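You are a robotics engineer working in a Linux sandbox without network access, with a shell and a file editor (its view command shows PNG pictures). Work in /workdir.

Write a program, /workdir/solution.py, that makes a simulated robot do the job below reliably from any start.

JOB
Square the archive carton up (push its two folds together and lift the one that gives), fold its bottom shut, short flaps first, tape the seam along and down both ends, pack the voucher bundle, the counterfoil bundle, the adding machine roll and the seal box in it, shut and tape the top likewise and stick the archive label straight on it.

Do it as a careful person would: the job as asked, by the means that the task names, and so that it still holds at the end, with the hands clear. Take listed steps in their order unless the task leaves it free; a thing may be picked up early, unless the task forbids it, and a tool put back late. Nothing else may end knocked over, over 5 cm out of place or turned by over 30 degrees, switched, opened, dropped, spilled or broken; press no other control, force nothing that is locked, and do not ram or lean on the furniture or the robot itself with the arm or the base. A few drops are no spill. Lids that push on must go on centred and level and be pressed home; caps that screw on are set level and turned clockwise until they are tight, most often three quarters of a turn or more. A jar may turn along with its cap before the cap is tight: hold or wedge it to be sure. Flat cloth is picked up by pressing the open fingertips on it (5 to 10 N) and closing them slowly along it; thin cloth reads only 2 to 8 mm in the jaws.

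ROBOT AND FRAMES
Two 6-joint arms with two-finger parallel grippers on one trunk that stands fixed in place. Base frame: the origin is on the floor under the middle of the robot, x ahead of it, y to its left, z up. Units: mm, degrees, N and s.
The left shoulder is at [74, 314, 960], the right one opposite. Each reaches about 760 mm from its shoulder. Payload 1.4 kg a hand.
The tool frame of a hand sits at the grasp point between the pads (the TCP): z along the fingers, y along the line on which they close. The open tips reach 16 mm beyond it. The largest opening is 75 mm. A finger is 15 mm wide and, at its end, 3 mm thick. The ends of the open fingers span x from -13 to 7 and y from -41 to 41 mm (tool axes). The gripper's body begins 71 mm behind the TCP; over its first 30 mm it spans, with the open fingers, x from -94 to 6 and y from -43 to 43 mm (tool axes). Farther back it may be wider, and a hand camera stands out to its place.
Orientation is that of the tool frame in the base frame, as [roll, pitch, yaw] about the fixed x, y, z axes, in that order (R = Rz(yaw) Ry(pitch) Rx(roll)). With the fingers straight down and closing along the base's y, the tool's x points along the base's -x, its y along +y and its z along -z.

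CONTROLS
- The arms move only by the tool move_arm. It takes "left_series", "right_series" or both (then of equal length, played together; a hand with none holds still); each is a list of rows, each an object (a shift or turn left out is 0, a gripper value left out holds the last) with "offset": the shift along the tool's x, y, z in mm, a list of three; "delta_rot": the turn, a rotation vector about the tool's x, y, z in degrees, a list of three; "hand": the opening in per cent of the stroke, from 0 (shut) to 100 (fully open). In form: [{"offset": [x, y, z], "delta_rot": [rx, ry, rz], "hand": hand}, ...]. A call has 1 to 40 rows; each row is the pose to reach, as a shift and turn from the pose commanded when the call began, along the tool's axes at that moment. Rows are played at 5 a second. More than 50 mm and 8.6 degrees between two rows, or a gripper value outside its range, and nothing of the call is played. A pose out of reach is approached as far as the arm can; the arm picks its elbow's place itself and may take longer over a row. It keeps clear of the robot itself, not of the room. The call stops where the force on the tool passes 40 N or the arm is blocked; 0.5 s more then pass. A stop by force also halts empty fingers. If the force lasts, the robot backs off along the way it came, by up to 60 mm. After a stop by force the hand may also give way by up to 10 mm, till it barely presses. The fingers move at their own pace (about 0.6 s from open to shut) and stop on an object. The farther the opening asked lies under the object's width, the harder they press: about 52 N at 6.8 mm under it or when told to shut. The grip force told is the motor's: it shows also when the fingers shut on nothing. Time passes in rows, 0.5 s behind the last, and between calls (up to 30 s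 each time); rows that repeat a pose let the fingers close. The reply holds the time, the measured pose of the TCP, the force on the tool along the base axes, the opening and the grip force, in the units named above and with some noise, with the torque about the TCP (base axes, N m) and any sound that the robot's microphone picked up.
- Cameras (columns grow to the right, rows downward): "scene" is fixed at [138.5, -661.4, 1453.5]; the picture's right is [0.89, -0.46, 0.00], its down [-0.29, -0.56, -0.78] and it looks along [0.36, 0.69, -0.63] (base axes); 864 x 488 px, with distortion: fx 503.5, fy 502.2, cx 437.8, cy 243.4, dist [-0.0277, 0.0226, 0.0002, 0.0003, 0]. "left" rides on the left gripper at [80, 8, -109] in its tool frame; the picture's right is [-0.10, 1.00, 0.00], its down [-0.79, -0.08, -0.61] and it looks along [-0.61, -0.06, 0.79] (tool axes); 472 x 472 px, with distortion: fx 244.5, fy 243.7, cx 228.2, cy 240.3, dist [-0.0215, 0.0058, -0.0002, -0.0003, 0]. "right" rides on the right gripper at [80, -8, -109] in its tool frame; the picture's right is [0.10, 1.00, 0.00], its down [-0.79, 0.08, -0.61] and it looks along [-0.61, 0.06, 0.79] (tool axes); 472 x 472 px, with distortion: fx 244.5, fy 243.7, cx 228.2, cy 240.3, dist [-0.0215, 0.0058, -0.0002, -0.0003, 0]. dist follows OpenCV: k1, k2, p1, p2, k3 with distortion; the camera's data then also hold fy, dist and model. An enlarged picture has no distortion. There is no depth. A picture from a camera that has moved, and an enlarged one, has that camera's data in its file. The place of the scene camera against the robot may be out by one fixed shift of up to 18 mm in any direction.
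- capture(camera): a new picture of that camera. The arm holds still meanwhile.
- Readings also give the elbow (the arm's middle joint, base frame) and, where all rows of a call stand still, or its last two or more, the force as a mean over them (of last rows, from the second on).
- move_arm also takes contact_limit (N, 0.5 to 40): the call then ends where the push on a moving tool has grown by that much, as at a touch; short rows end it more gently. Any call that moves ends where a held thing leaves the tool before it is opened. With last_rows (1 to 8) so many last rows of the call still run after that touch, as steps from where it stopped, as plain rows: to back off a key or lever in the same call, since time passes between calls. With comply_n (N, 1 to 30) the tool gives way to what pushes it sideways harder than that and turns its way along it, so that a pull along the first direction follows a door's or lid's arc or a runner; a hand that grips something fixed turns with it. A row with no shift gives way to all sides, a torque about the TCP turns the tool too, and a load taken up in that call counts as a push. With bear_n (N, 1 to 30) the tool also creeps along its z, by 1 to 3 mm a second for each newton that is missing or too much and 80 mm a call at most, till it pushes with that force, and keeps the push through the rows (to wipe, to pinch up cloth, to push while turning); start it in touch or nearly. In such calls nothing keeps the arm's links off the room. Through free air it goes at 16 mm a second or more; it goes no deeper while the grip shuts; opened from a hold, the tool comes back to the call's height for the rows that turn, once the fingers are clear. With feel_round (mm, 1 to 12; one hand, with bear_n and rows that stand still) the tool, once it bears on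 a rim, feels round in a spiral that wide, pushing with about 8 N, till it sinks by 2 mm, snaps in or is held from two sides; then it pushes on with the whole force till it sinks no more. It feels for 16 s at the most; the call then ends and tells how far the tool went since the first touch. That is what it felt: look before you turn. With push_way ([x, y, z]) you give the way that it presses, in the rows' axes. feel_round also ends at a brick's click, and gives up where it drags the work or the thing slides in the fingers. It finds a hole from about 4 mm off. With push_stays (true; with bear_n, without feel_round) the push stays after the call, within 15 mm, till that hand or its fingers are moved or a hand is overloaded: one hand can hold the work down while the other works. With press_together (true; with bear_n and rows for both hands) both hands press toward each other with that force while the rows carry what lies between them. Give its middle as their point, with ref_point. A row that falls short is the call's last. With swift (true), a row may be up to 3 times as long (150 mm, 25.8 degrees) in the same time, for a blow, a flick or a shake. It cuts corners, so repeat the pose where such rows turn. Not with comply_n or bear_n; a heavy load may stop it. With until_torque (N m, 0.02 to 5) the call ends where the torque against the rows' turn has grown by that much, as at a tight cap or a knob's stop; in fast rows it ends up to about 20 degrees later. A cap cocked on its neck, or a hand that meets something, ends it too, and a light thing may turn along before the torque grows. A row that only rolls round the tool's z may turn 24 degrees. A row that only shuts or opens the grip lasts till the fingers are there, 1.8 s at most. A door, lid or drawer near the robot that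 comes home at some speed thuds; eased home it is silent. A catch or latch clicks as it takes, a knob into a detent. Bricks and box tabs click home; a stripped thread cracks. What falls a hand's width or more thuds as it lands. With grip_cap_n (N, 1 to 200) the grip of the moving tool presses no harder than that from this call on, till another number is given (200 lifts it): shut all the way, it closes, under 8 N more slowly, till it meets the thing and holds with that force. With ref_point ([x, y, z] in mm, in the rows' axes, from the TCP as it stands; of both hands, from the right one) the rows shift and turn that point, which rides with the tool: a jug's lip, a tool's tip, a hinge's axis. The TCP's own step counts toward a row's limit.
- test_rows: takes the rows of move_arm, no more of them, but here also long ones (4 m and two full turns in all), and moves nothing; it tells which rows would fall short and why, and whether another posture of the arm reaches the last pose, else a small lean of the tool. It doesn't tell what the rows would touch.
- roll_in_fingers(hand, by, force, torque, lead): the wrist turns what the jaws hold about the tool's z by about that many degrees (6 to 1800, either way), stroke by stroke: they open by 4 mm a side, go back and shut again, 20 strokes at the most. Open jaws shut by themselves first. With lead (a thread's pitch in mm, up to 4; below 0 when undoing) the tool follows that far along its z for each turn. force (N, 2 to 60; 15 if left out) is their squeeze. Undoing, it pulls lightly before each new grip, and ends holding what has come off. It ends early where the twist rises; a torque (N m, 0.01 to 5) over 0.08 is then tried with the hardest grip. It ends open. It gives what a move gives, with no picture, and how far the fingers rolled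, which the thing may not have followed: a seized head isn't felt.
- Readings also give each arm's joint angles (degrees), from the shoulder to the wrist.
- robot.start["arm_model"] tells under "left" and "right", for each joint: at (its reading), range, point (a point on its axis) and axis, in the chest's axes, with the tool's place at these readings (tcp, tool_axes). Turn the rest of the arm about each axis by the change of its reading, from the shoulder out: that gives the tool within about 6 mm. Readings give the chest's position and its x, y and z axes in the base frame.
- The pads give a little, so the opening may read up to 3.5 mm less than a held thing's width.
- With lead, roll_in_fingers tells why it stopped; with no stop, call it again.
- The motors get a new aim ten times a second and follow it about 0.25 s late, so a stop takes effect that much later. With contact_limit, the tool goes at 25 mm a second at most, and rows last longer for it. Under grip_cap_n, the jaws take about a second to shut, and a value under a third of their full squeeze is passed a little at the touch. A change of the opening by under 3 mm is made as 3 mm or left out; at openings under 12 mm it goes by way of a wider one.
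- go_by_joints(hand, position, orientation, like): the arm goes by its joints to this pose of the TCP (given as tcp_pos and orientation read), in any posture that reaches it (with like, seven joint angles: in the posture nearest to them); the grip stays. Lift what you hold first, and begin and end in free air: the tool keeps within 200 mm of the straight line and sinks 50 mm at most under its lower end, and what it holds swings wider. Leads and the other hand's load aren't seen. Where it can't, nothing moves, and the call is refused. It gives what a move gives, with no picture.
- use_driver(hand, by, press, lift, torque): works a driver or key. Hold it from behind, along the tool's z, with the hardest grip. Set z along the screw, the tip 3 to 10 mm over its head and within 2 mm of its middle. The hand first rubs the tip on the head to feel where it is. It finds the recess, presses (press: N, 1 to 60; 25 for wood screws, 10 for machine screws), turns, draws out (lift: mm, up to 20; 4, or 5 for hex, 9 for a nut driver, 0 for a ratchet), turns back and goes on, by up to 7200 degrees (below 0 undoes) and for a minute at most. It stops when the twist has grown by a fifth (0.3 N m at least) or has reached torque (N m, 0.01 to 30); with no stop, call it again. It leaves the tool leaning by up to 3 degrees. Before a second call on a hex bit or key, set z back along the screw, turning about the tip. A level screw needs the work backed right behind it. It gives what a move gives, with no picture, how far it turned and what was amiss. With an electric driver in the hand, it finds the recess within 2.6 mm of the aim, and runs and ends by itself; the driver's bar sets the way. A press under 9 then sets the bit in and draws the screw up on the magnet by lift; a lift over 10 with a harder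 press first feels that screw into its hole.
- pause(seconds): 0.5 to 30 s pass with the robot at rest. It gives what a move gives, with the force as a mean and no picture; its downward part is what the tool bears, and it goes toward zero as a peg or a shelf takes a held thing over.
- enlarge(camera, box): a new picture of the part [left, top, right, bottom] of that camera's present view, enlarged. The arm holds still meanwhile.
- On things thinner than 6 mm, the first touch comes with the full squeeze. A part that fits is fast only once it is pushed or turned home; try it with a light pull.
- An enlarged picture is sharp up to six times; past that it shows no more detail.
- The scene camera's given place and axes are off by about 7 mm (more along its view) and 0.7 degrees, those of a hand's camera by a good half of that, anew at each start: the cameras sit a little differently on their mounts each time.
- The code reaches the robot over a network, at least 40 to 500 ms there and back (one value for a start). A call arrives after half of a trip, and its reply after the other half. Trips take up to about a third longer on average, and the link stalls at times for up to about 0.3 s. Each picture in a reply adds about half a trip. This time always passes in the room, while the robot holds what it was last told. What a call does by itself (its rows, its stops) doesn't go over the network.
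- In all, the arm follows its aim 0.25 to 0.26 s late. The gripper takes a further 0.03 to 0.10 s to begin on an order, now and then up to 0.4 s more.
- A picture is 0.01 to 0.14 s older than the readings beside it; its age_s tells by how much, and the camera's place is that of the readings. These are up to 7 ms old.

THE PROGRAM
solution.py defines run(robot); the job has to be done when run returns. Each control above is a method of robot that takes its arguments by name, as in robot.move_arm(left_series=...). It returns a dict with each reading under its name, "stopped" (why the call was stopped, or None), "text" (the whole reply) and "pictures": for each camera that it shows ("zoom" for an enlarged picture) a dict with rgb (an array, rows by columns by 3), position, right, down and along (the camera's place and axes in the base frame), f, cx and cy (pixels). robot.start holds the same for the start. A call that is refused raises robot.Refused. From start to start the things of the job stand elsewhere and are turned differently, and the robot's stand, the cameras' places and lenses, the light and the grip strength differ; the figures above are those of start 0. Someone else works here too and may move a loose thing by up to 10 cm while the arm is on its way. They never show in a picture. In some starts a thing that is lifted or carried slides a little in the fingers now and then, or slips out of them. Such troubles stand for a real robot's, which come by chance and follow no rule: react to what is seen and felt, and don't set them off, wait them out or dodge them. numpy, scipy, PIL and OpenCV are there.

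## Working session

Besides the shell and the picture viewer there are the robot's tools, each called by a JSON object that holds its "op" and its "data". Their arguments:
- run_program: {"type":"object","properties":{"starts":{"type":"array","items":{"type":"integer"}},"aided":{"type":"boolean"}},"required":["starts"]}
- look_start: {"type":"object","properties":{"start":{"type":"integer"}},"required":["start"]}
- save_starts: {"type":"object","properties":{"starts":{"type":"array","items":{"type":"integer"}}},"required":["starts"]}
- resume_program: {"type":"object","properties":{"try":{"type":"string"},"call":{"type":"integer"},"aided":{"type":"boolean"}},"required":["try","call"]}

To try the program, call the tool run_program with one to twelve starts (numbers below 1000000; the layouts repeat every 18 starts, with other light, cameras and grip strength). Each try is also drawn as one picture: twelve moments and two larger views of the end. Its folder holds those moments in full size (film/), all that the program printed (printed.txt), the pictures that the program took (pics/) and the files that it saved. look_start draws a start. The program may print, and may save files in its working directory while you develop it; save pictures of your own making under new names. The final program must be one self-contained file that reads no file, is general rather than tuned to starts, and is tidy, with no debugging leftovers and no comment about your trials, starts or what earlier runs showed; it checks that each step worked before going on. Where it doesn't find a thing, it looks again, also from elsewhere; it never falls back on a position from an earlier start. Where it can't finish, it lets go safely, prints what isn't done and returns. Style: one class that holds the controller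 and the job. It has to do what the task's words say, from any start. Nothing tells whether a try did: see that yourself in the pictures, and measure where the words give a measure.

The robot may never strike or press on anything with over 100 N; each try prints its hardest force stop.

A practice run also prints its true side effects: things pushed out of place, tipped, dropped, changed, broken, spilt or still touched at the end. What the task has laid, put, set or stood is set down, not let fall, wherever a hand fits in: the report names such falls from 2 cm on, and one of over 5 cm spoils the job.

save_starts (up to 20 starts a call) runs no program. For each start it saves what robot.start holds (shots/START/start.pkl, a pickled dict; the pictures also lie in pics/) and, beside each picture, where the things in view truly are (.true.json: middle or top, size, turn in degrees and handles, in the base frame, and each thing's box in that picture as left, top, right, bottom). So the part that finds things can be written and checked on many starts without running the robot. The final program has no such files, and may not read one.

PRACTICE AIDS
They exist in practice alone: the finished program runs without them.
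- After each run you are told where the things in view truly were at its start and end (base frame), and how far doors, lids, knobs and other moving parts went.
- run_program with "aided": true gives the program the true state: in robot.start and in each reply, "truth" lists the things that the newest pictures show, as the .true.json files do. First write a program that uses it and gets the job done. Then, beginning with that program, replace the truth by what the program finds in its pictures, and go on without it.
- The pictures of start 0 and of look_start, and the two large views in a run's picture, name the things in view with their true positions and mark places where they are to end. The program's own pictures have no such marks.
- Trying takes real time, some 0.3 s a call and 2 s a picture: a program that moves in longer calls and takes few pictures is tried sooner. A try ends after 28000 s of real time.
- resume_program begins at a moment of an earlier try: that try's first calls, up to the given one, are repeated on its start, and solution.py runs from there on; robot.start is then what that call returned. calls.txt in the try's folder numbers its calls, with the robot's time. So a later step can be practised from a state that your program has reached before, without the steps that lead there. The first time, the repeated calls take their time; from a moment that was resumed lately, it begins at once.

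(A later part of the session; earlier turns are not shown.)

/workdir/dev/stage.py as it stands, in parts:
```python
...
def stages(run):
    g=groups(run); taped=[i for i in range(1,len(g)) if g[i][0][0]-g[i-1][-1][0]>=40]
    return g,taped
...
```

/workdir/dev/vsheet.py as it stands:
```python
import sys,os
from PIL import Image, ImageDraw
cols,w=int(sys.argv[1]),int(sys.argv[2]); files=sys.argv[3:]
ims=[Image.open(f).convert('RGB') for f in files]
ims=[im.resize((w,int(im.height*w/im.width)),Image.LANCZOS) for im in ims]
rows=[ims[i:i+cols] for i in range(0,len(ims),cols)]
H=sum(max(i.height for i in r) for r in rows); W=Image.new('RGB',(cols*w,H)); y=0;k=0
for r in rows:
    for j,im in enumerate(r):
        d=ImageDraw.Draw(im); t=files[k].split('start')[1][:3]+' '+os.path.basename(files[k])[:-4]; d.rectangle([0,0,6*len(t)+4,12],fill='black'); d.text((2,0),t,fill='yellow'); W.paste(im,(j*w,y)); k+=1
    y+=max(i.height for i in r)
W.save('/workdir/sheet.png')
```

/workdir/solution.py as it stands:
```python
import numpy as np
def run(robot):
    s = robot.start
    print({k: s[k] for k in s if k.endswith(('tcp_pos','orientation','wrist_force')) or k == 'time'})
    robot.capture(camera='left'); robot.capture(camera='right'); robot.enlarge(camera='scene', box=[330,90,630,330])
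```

View /workdir/sheet.png

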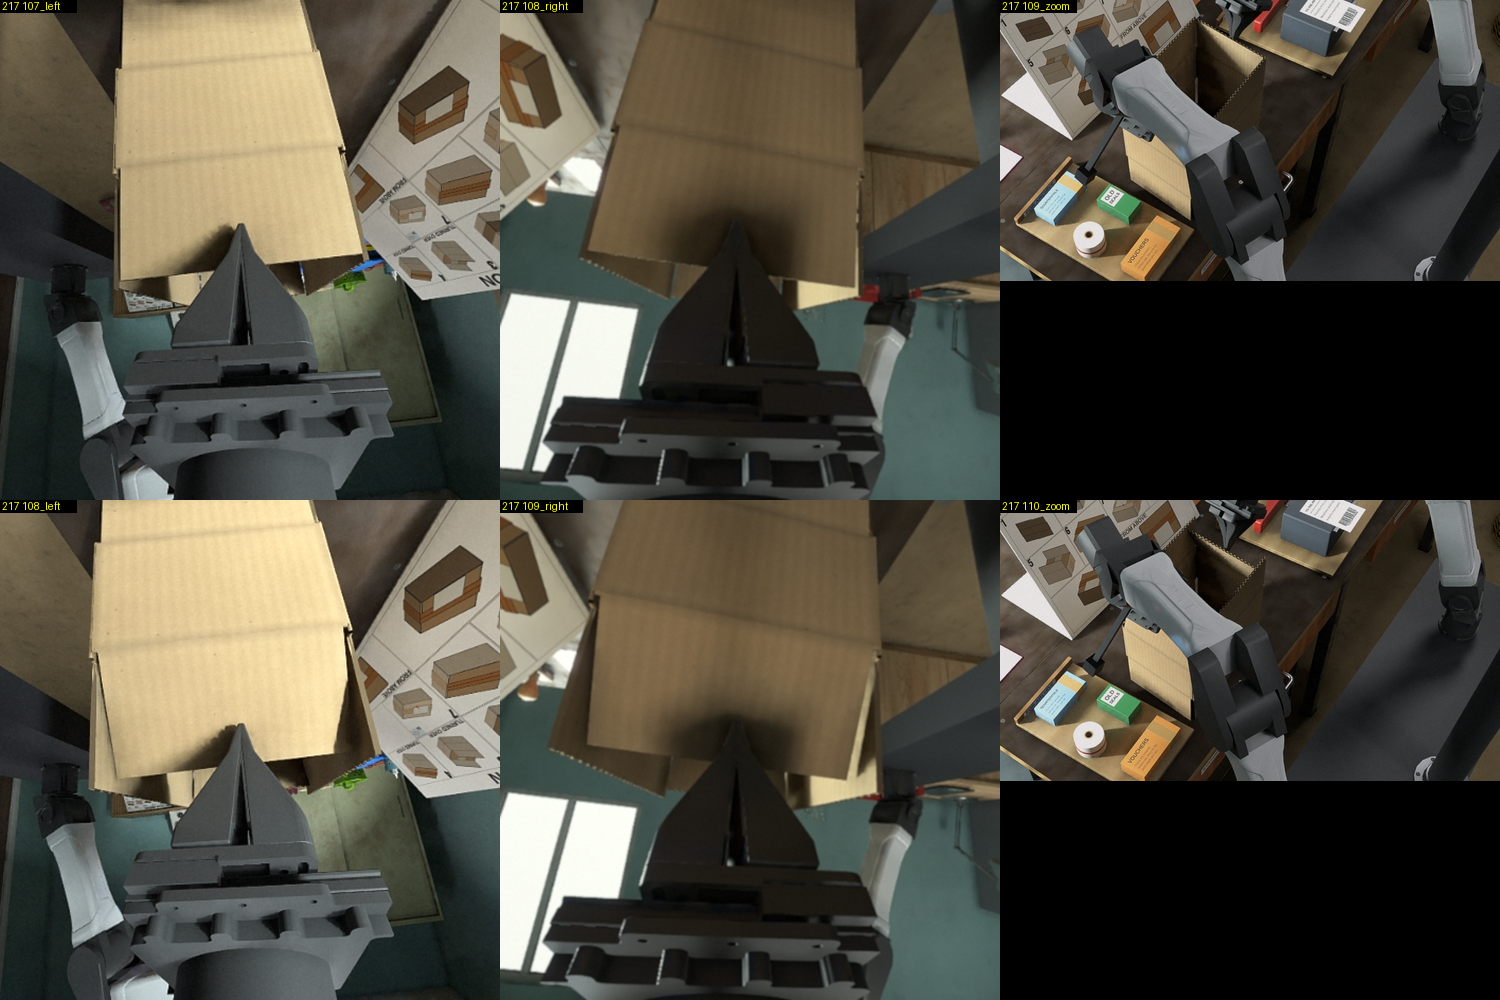

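{"op": "resume_program", "data": {"try": "109_start217", "call": 79}}

```text
start 217: the program ran to its end; ended at 174 s after 3 calls; force stops 0; side effects: none; picture: runs/116_start217/film.png
truly, at the start (base frame, mm): archive carton middle [472.0, -55.0, 752.0], turned -85.0 degrees; voucher bundle middle [394.0, 182.0, 776.0], turned -87.0 degrees; archive carton inside top [432.0, -59.0, 828.0], turned -85.0 degrees; counterfoil bundle middle [592.0, 191.0, 774.0], turned -87.0 degrees; adding machine roll middle [491.0, 230.0, 781.0], turned -87.0 degrees; seal box middle [495.0, 143.0, 777.0], turned -87.0 degrees; archive label middle [397.0, -451.0, 837.0], turned -86.0 degrees; archive carton front bottom flap middle [388.0, -62.0, 752.0], turned to 0.0 degrees (shut 90.0, open 0.0); archive carton back bottom flap middle [400.0, -212.0, 761.0], turned to 0.0 degrees (shut 90.0, open 0.0); archive carton left bottom flap middle [389.0, -27.0, 758.0], turned to 0.0 degrees (shut 90.0, open 0.0); archive carton left wall middle [469.0, -20.0, 758.0], turned to 2.0 degrees (shut 90.0, open 0.0); archive carton back wall middle [484.0, -205.0, 761.0], turned to 178.0 degrees (shut 90.0, open 0.0); archive carton front top flap middle [555.0, -49.0, 752.0], turned to 0.0 degrees (shut 90.0, open 0.0); archive carton left top flap middle [548.0, -14.0, 758.0], turned to 0.0 degrees (shut 90.0, open 0.0); archive carton back top flap middle [567.0, -198.0, 761.0], turned to 0.0 degrees (shut 90.0, open 0.0); stationery drawer middle [464.0, -100.0, 637.0], slid to 0.0 (shut 0.0, open 270.0)
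truly, at the end (base frame, mm): archive carton middle [373.0, -38.0, 871.0], turned -90.0 degrees; voucher bundle middle [394.0, 182.0, 776.0], turned -87.0 degrees; counterfoil bundle middle [592.0, 191.0, 774.0], turned -87.0 degrees; adding machine roll middle [491.0, 230.0, 781.0], turned -87.0 degrees; seal box middle [495.0, 143.0, 777.0], turned -87.0 degrees; archive label middle [397.0, -451.0, 837.0], turned -86.0 degrees; archive carton left bottom flap middle [450.0, 68.0, 951.0], turned to -0.0 degrees (shut 90.0, open 0.0); archive carton right bottom flap middle [448.0, -156.0, 951.0], turned to -0.0 degrees (shut 90.0, open 0.0); archive carton front bottom flap middle [373.0, -38.0, 955.0], turned to 0.4 degrees (shut 90.0, open 0.0); archive carton left wall middle [450.0, 68.0, 871.0], turned to 85.7 degrees (shut 90.0, open 0.0); archive carton right wall middle [449.0, -156.0, 871.0], turned to 85.7 degrees (shut 90.0, open 0.0); archive carton back bottom flap middle [525.0, -50.0, 955.0], turned to 1.3 degrees (shut 90.0, open 0.0); archive carton left top flap middle [450.0, 68.0, 792.0], turned to -0.0 degrees (shut 90.0, open 0.0); archive carton back wall middle [526.0, -50.0, 871.0], turned to 94.3 degrees (shut 90.0, open 0.0); archive carton right top flap middle [448.0, -156.0, 792.0], turned to -0.0 degrees (shut 90.0, open 0.0); archive carton front top flap middle [374.0, -38.0, 788.0], turned to 1.5 degrees (shut 90.0, open 0.0)
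truly, parts that move: archive carton front bottom flap turns from 90 (shut) to 0 (open) degrees: 0 at the start, 0 to 0.4 on the way, 0.4 at the end; archive carton back bottom flap turns from 90 (shut) to 0 (open) degrees: 0 at the start, -6.5 to 5.4 on the way, 1.3 at the end; archive carton left bottom flap turns from 90 (shut) to 0 (open) degrees: 0 at the start, 0 to 0 on the way, -0 at the end; archive carton left wall turns from 90 (shut) to 0 (open) degrees: 2 at the start, 2 to 90.8 on the way, 85.7 at the end; archive carton back wall turns from 90 (shut) to 0 (open) degrees: 178 at the start, 89.2 to 178 on the way, 94.3 at the end; archive carton front top flap turns from 90 (shut) to 0 (open) degrees: 0 at the start, 0 to 1.5 on the way, 1.5 at the end; archive carton left top flap turns from 90 (shut) to 0 (open) degrees: 0 at the start, 0 to 0 on the way, -0 at the end; archive carton back top flap turns from 90 (shut) to 0 (open) degrees: 0 at the start, 0 to 0 on the way, 0 at the end
{'time': 173.2, 'left_tcp_pos': [382.9, 117.4, 1074.6], 'left_orientation': [178.6, 48.4, 117.1], 'left_wrist_force': [-0.4, 0.7, -0.5], 'right_tcp_pos': [378.8, -241.7, 1074.7], 'right_orientation': [-176.1, 47.9, -115.3], 'right_wrist_force': [1.7, -0.2, 1.9]}
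```

```bash
cd /workdir; ls runs/109_start217/film runs/114_start217/film; R=runs/109_start217; python dev/vsheet.py 3 620 $R/pics/098_left.png $R/pics/099_right.png $R/pics/100_zoom.png $(ls runs/116_start217/pics/*.png | tail -3) $R/film/06_* $R/film/07_* $R/pics/116_zoom.png
```

```text
runs/109_start217/film:
00_0s.png
01_24s.png
02_45s.png
03_96s.png
04_114s.png
05_139s.png
06_178s.png
07_213s.png
08_256s.png
09_324s.png
10_381s.png
11_437s.png

runs/114_start217/film:
00_174s.png
01_174s.png
02_174s.png
03_174s.png
04_174s.png
05_174s.png
06_181s.png
07_181s.png
08_181s.png
09_181s.png
10_181s.png
11_181s.png
```

View /workdir/sheet.png

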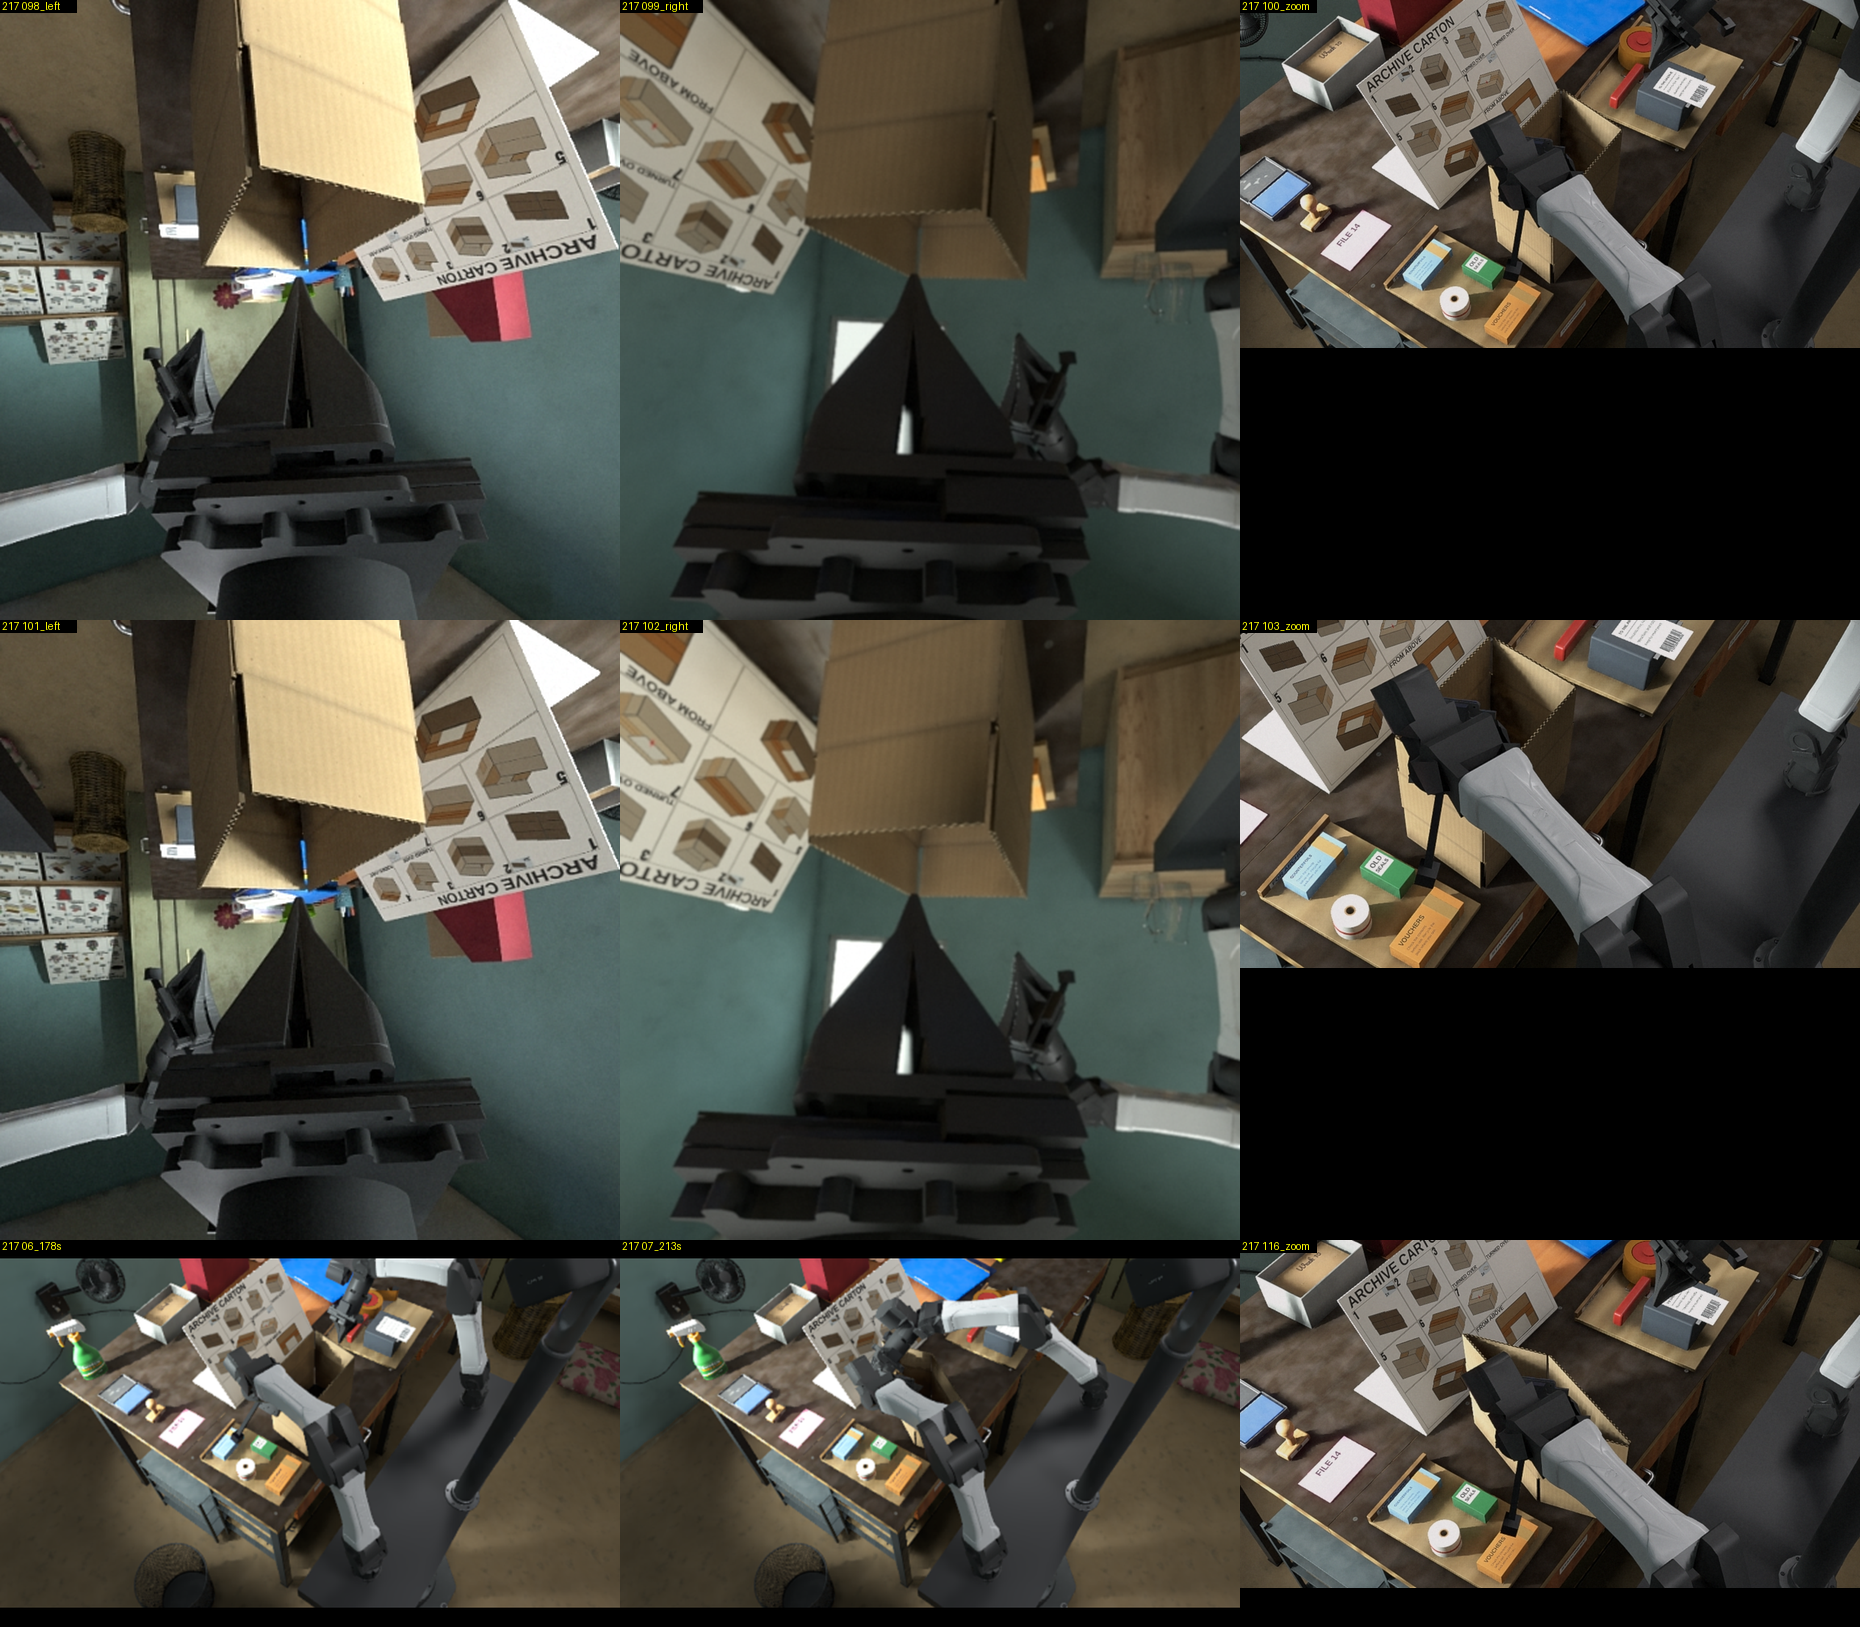

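```bash
cd /workdir && cp final_109.py solution.py && cmp solution.py dev/job.py && wc -l solution.py && ls && cat dev/stage.py && cat dev/vsheet.py
```

```text
1650 solution.py
all_scenes.png
dev
final_106.py
final_109.py
pics
runs
sheet.png
sheet2.png
shots
solution.py
src
src_084
src_085
src_091
src_094
src_096
src_097
src_106
src_109
start0
import glob,os,sys
def groups(run):
    fs=sorted(glob.glob(f'/workdir/runs/{run}/pics/*.png')); g=[]
    for f in fs:
        n=int(os.path.basename(f)[:3])
        if g and n-g[-1][-1][0]<=(2 if f.endswith("right.png") and g[-1][-1][1].endswith("left.png") else 1): g[-1].append((n,f))
        else: g.append([(n,f)])
    return g
def stages(run):
    g=groups(run); taped=[i for i in range(1,len(g)) if g[i][0][0]-g[i-1][-1][0]>=40]
    return g,taped
if __name__=='__main__':
    what=sys.argv[1]; out=[]
    for run in sys.argv[2:]:
        g,t=stages(run)
        if what=='list': print(run,[g[i][0][0] for i in t]); continue
        if what in('bottom','top'):
            i=t[0] if what=='bottom' else t[-1]
            out+=[f for n,f in g[i][:2]+g[i+1][:2]]
        if what=='pack':
            i=t[-1]
            j=max(k for k in range(1,i) if g[k][0][0]-g[k-1][-1][0]>=25)
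            out+=[f for n,f in g[j-1][:2]]
    print(' '.join(out))
import sys,os
from PIL import Image, ImageDraw
cols,w=int(sys.argv[1]),int(sys.argv[2]); files=sys.argv[3:]
ims=[Image.open(f).convert('RGB') for f in files]
ims=[im.resize((w,int(im.height*w/im.width)),Image.LANCZOS) for im in ims]
rows=[ims[i:i+cols] for i in range(0,len(ims),cols)]
H=sum(max(i.height for i in r) for r in rows); W=Image.new('RGB',(cols*w,H)); y=0;k=0
for r in rows:
    for j,im in enumerate(r):
        d=ImageDraw.Draw(im); t=files[k].split('start')[1][:3]+' '+os.path.basename(files[k])[:-4]; d.rectangle([0,0,6*len(t)+4,12],fill='black'); d.text((2,0),t,fill='yellow'); W.paste(im,(j*w,y)); k+=1
    y+=max(i.height for i in r)
W.save('/workdir/sheet.png')
```

```bash
cd /workdir && R="109_start208 109_start209 109_start210 109_start211 109_start212 109_start213" && python dev/stage.py list $R 109_start214 109_start215 109_start216 109_start218 109_start222 && python dev/vsheet.py 6 320 $(python dev/stage.py bottom $R)
```

```text
109_start208 [215, 459]
109_start209 [214, 460]
109_start210 [215, 482]
109_start211 [217, 461]
109_start212 [217, 462]
109_start213 [229, 484]
109_start214 [204, 449]
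109_start215 [215, 462]
109_start216 [214, 470]
109_start218 [224, 470]
109_start222 [214, 458]
```

View /workdir/sheet.png

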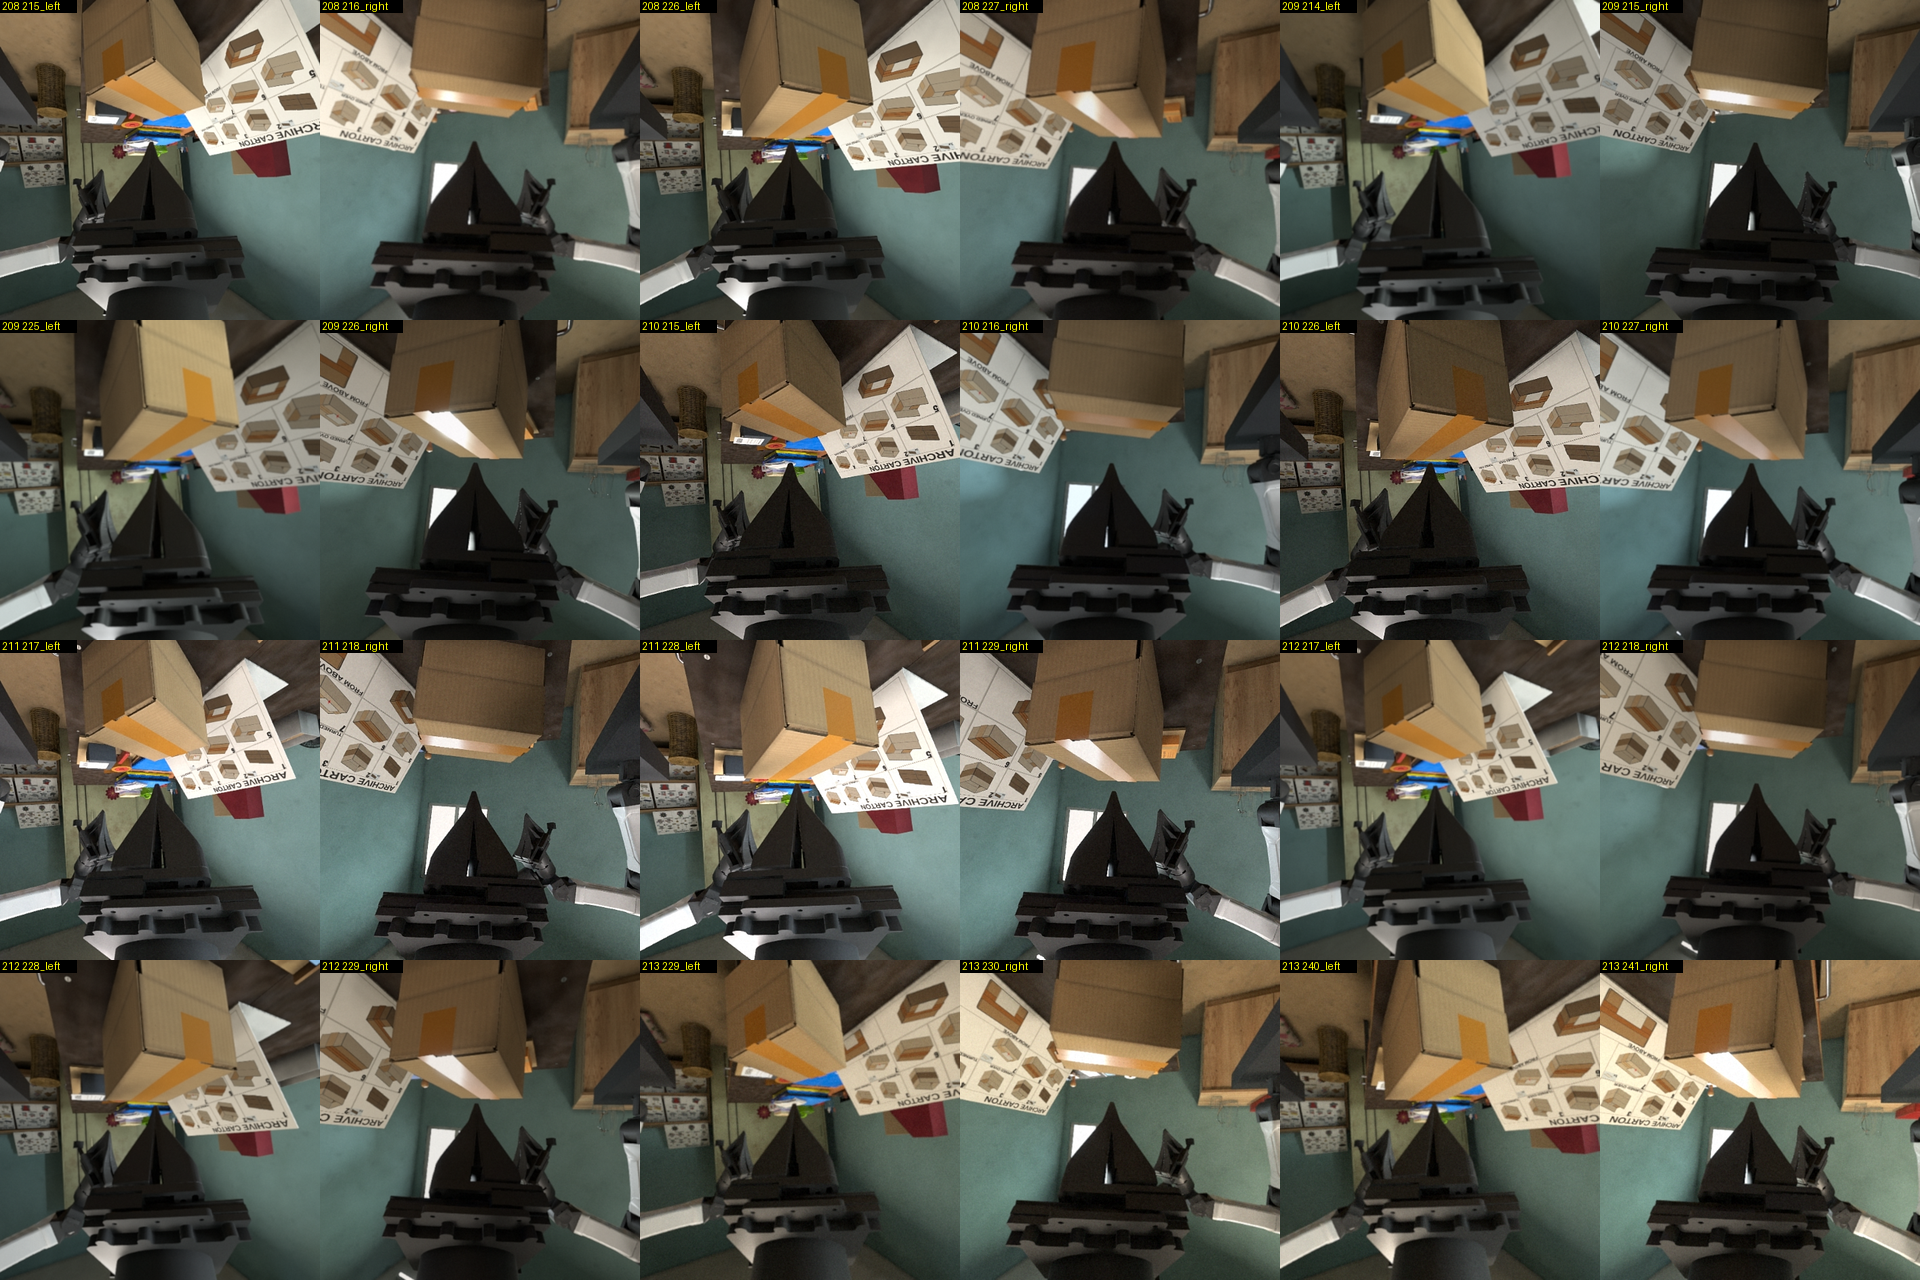

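```bash
cd /workdir && R="109_start214 109_start215 109_start216 109_start218 109_start222" && python dev/vsheet.py 5 300 $(python - <<'E'
import sys
sys.path.insert(0,'dev')
from stage import stages
R="109_start214 109_start215 109_start216 109_start218 109_start222".split()
a=[];b=[]
for r in R:
    g,t=stages(r); i=t[0]
    a.append(g[i+1][0][1]); b.append(g[i+1][1][1])
print(' '.join(a+b))
E
)
```

```text
Traceback (most recent call last):
  File "<stdin>", line 8, in <module>
IndexError: list index out of range
Traceback (most recent call last):
AttributeError: '_idat' object has no attribute 'fileno'

During handling of the above exception, another exception occurred:

Traceback (most recent call last):
  File "/workdir/dev/vsheet.py", line 12, in <module>
    W.save('/workdir/sheet.png')
    ~~~~~~^^^^^^^^^^^^^^^^^^^^^^
ValueError: cannot write empty image
```

View /workdir/sheet.png

```bash
cd /workdir && python - <<'E'
import sys,os
sys.path.insert(0,'dev')
from stage import stages
for r in "109_start214 109_start215 109_start216 109_start218 109_start222".split():
    g,t=stages(r); i=t[0]
    print(r,[[os.path.basename(f)[:-4] for n,f in x] for x in g[i:i+3]])
E
R="109_start214 109_start215 109_start216 109_start218 109_start222"; python dev/vsheet.py 7 270 $(python dev/stage.py bottom $R)
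```

```text
109_start214 [['204_left', '205_right', '206_zoom'], ['215_left', '216_right', '217_zoom'], ['226_left', '227_right', '228_zoom']]
109_start215 [['215_left', '216_right', '217_zoom'], ['226_left', '227_right', '228_zoom'], ['237_left', '238_right', '239_zoom']]
109_start216 [['214_left', '215_right', '216_zoom'], ['225_left', '226_right', '227_zoom'], ['236_left', '237_right', '238_zoom']]
109_start218 [['224_left', '225_right'], ['227_zoom'], ['236_left', '237_right', '238_zoom']]
109_start222 [['214_left', '215_right', '216_zoom'], ['225_left', '226_right', '227_zoom'], ['236_left', '237_right', '238_zoom']]
```

View /workdir/sheet.png

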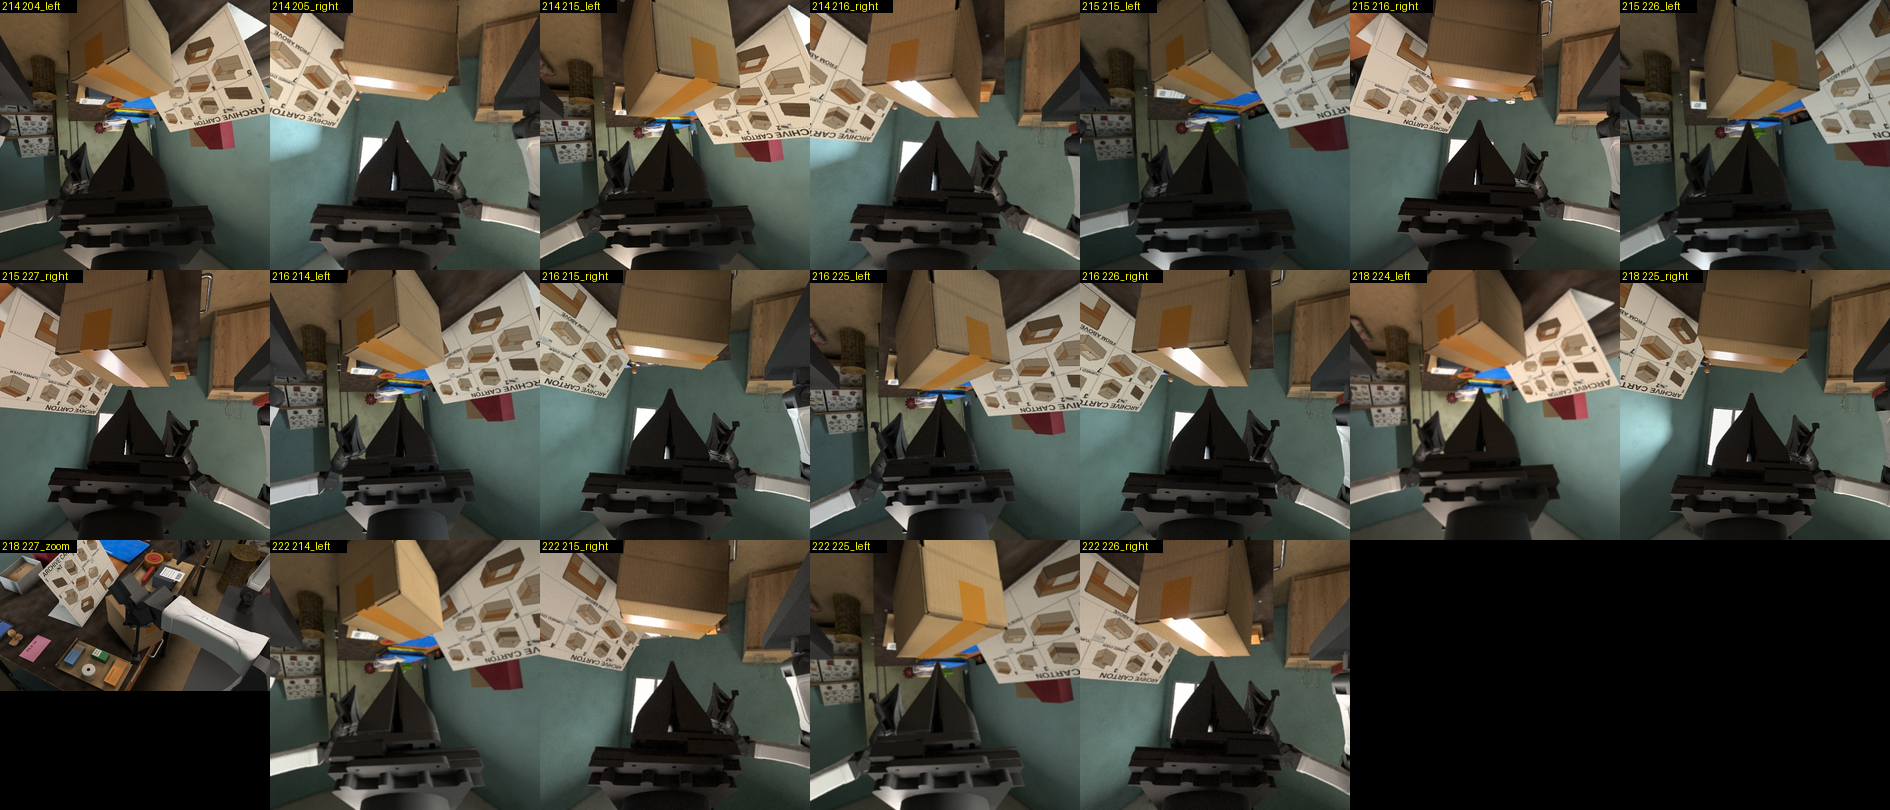

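```bash
cd /workdir && python - <<'E' > /tmp/files.txt
import sys,os
sys.path.insert(0,'dev')
from stage import stages
out=[]
for k in (208,209,210,211,212,213,214,215,216,218,222):
    r=f'109_start{k}'
    g,t=stages(r); i=t[-1]
    fs=[f for x in g[i:] for n,f in x]
    L=[f for f in fs if f.endswith('left.png')]; Rr=[f for f in fs if f.endswith('right.png')]
    out+=[L[1],Rr[1]]
out+=['runs/109_start218/pics/236_left.png','runs/109_start218/pics/237_right.png']
print(' '.join(out))
E
python dev/vsheet.py 8 240 $(cat /tmp/files.txt)
```

```text
(no output)
```

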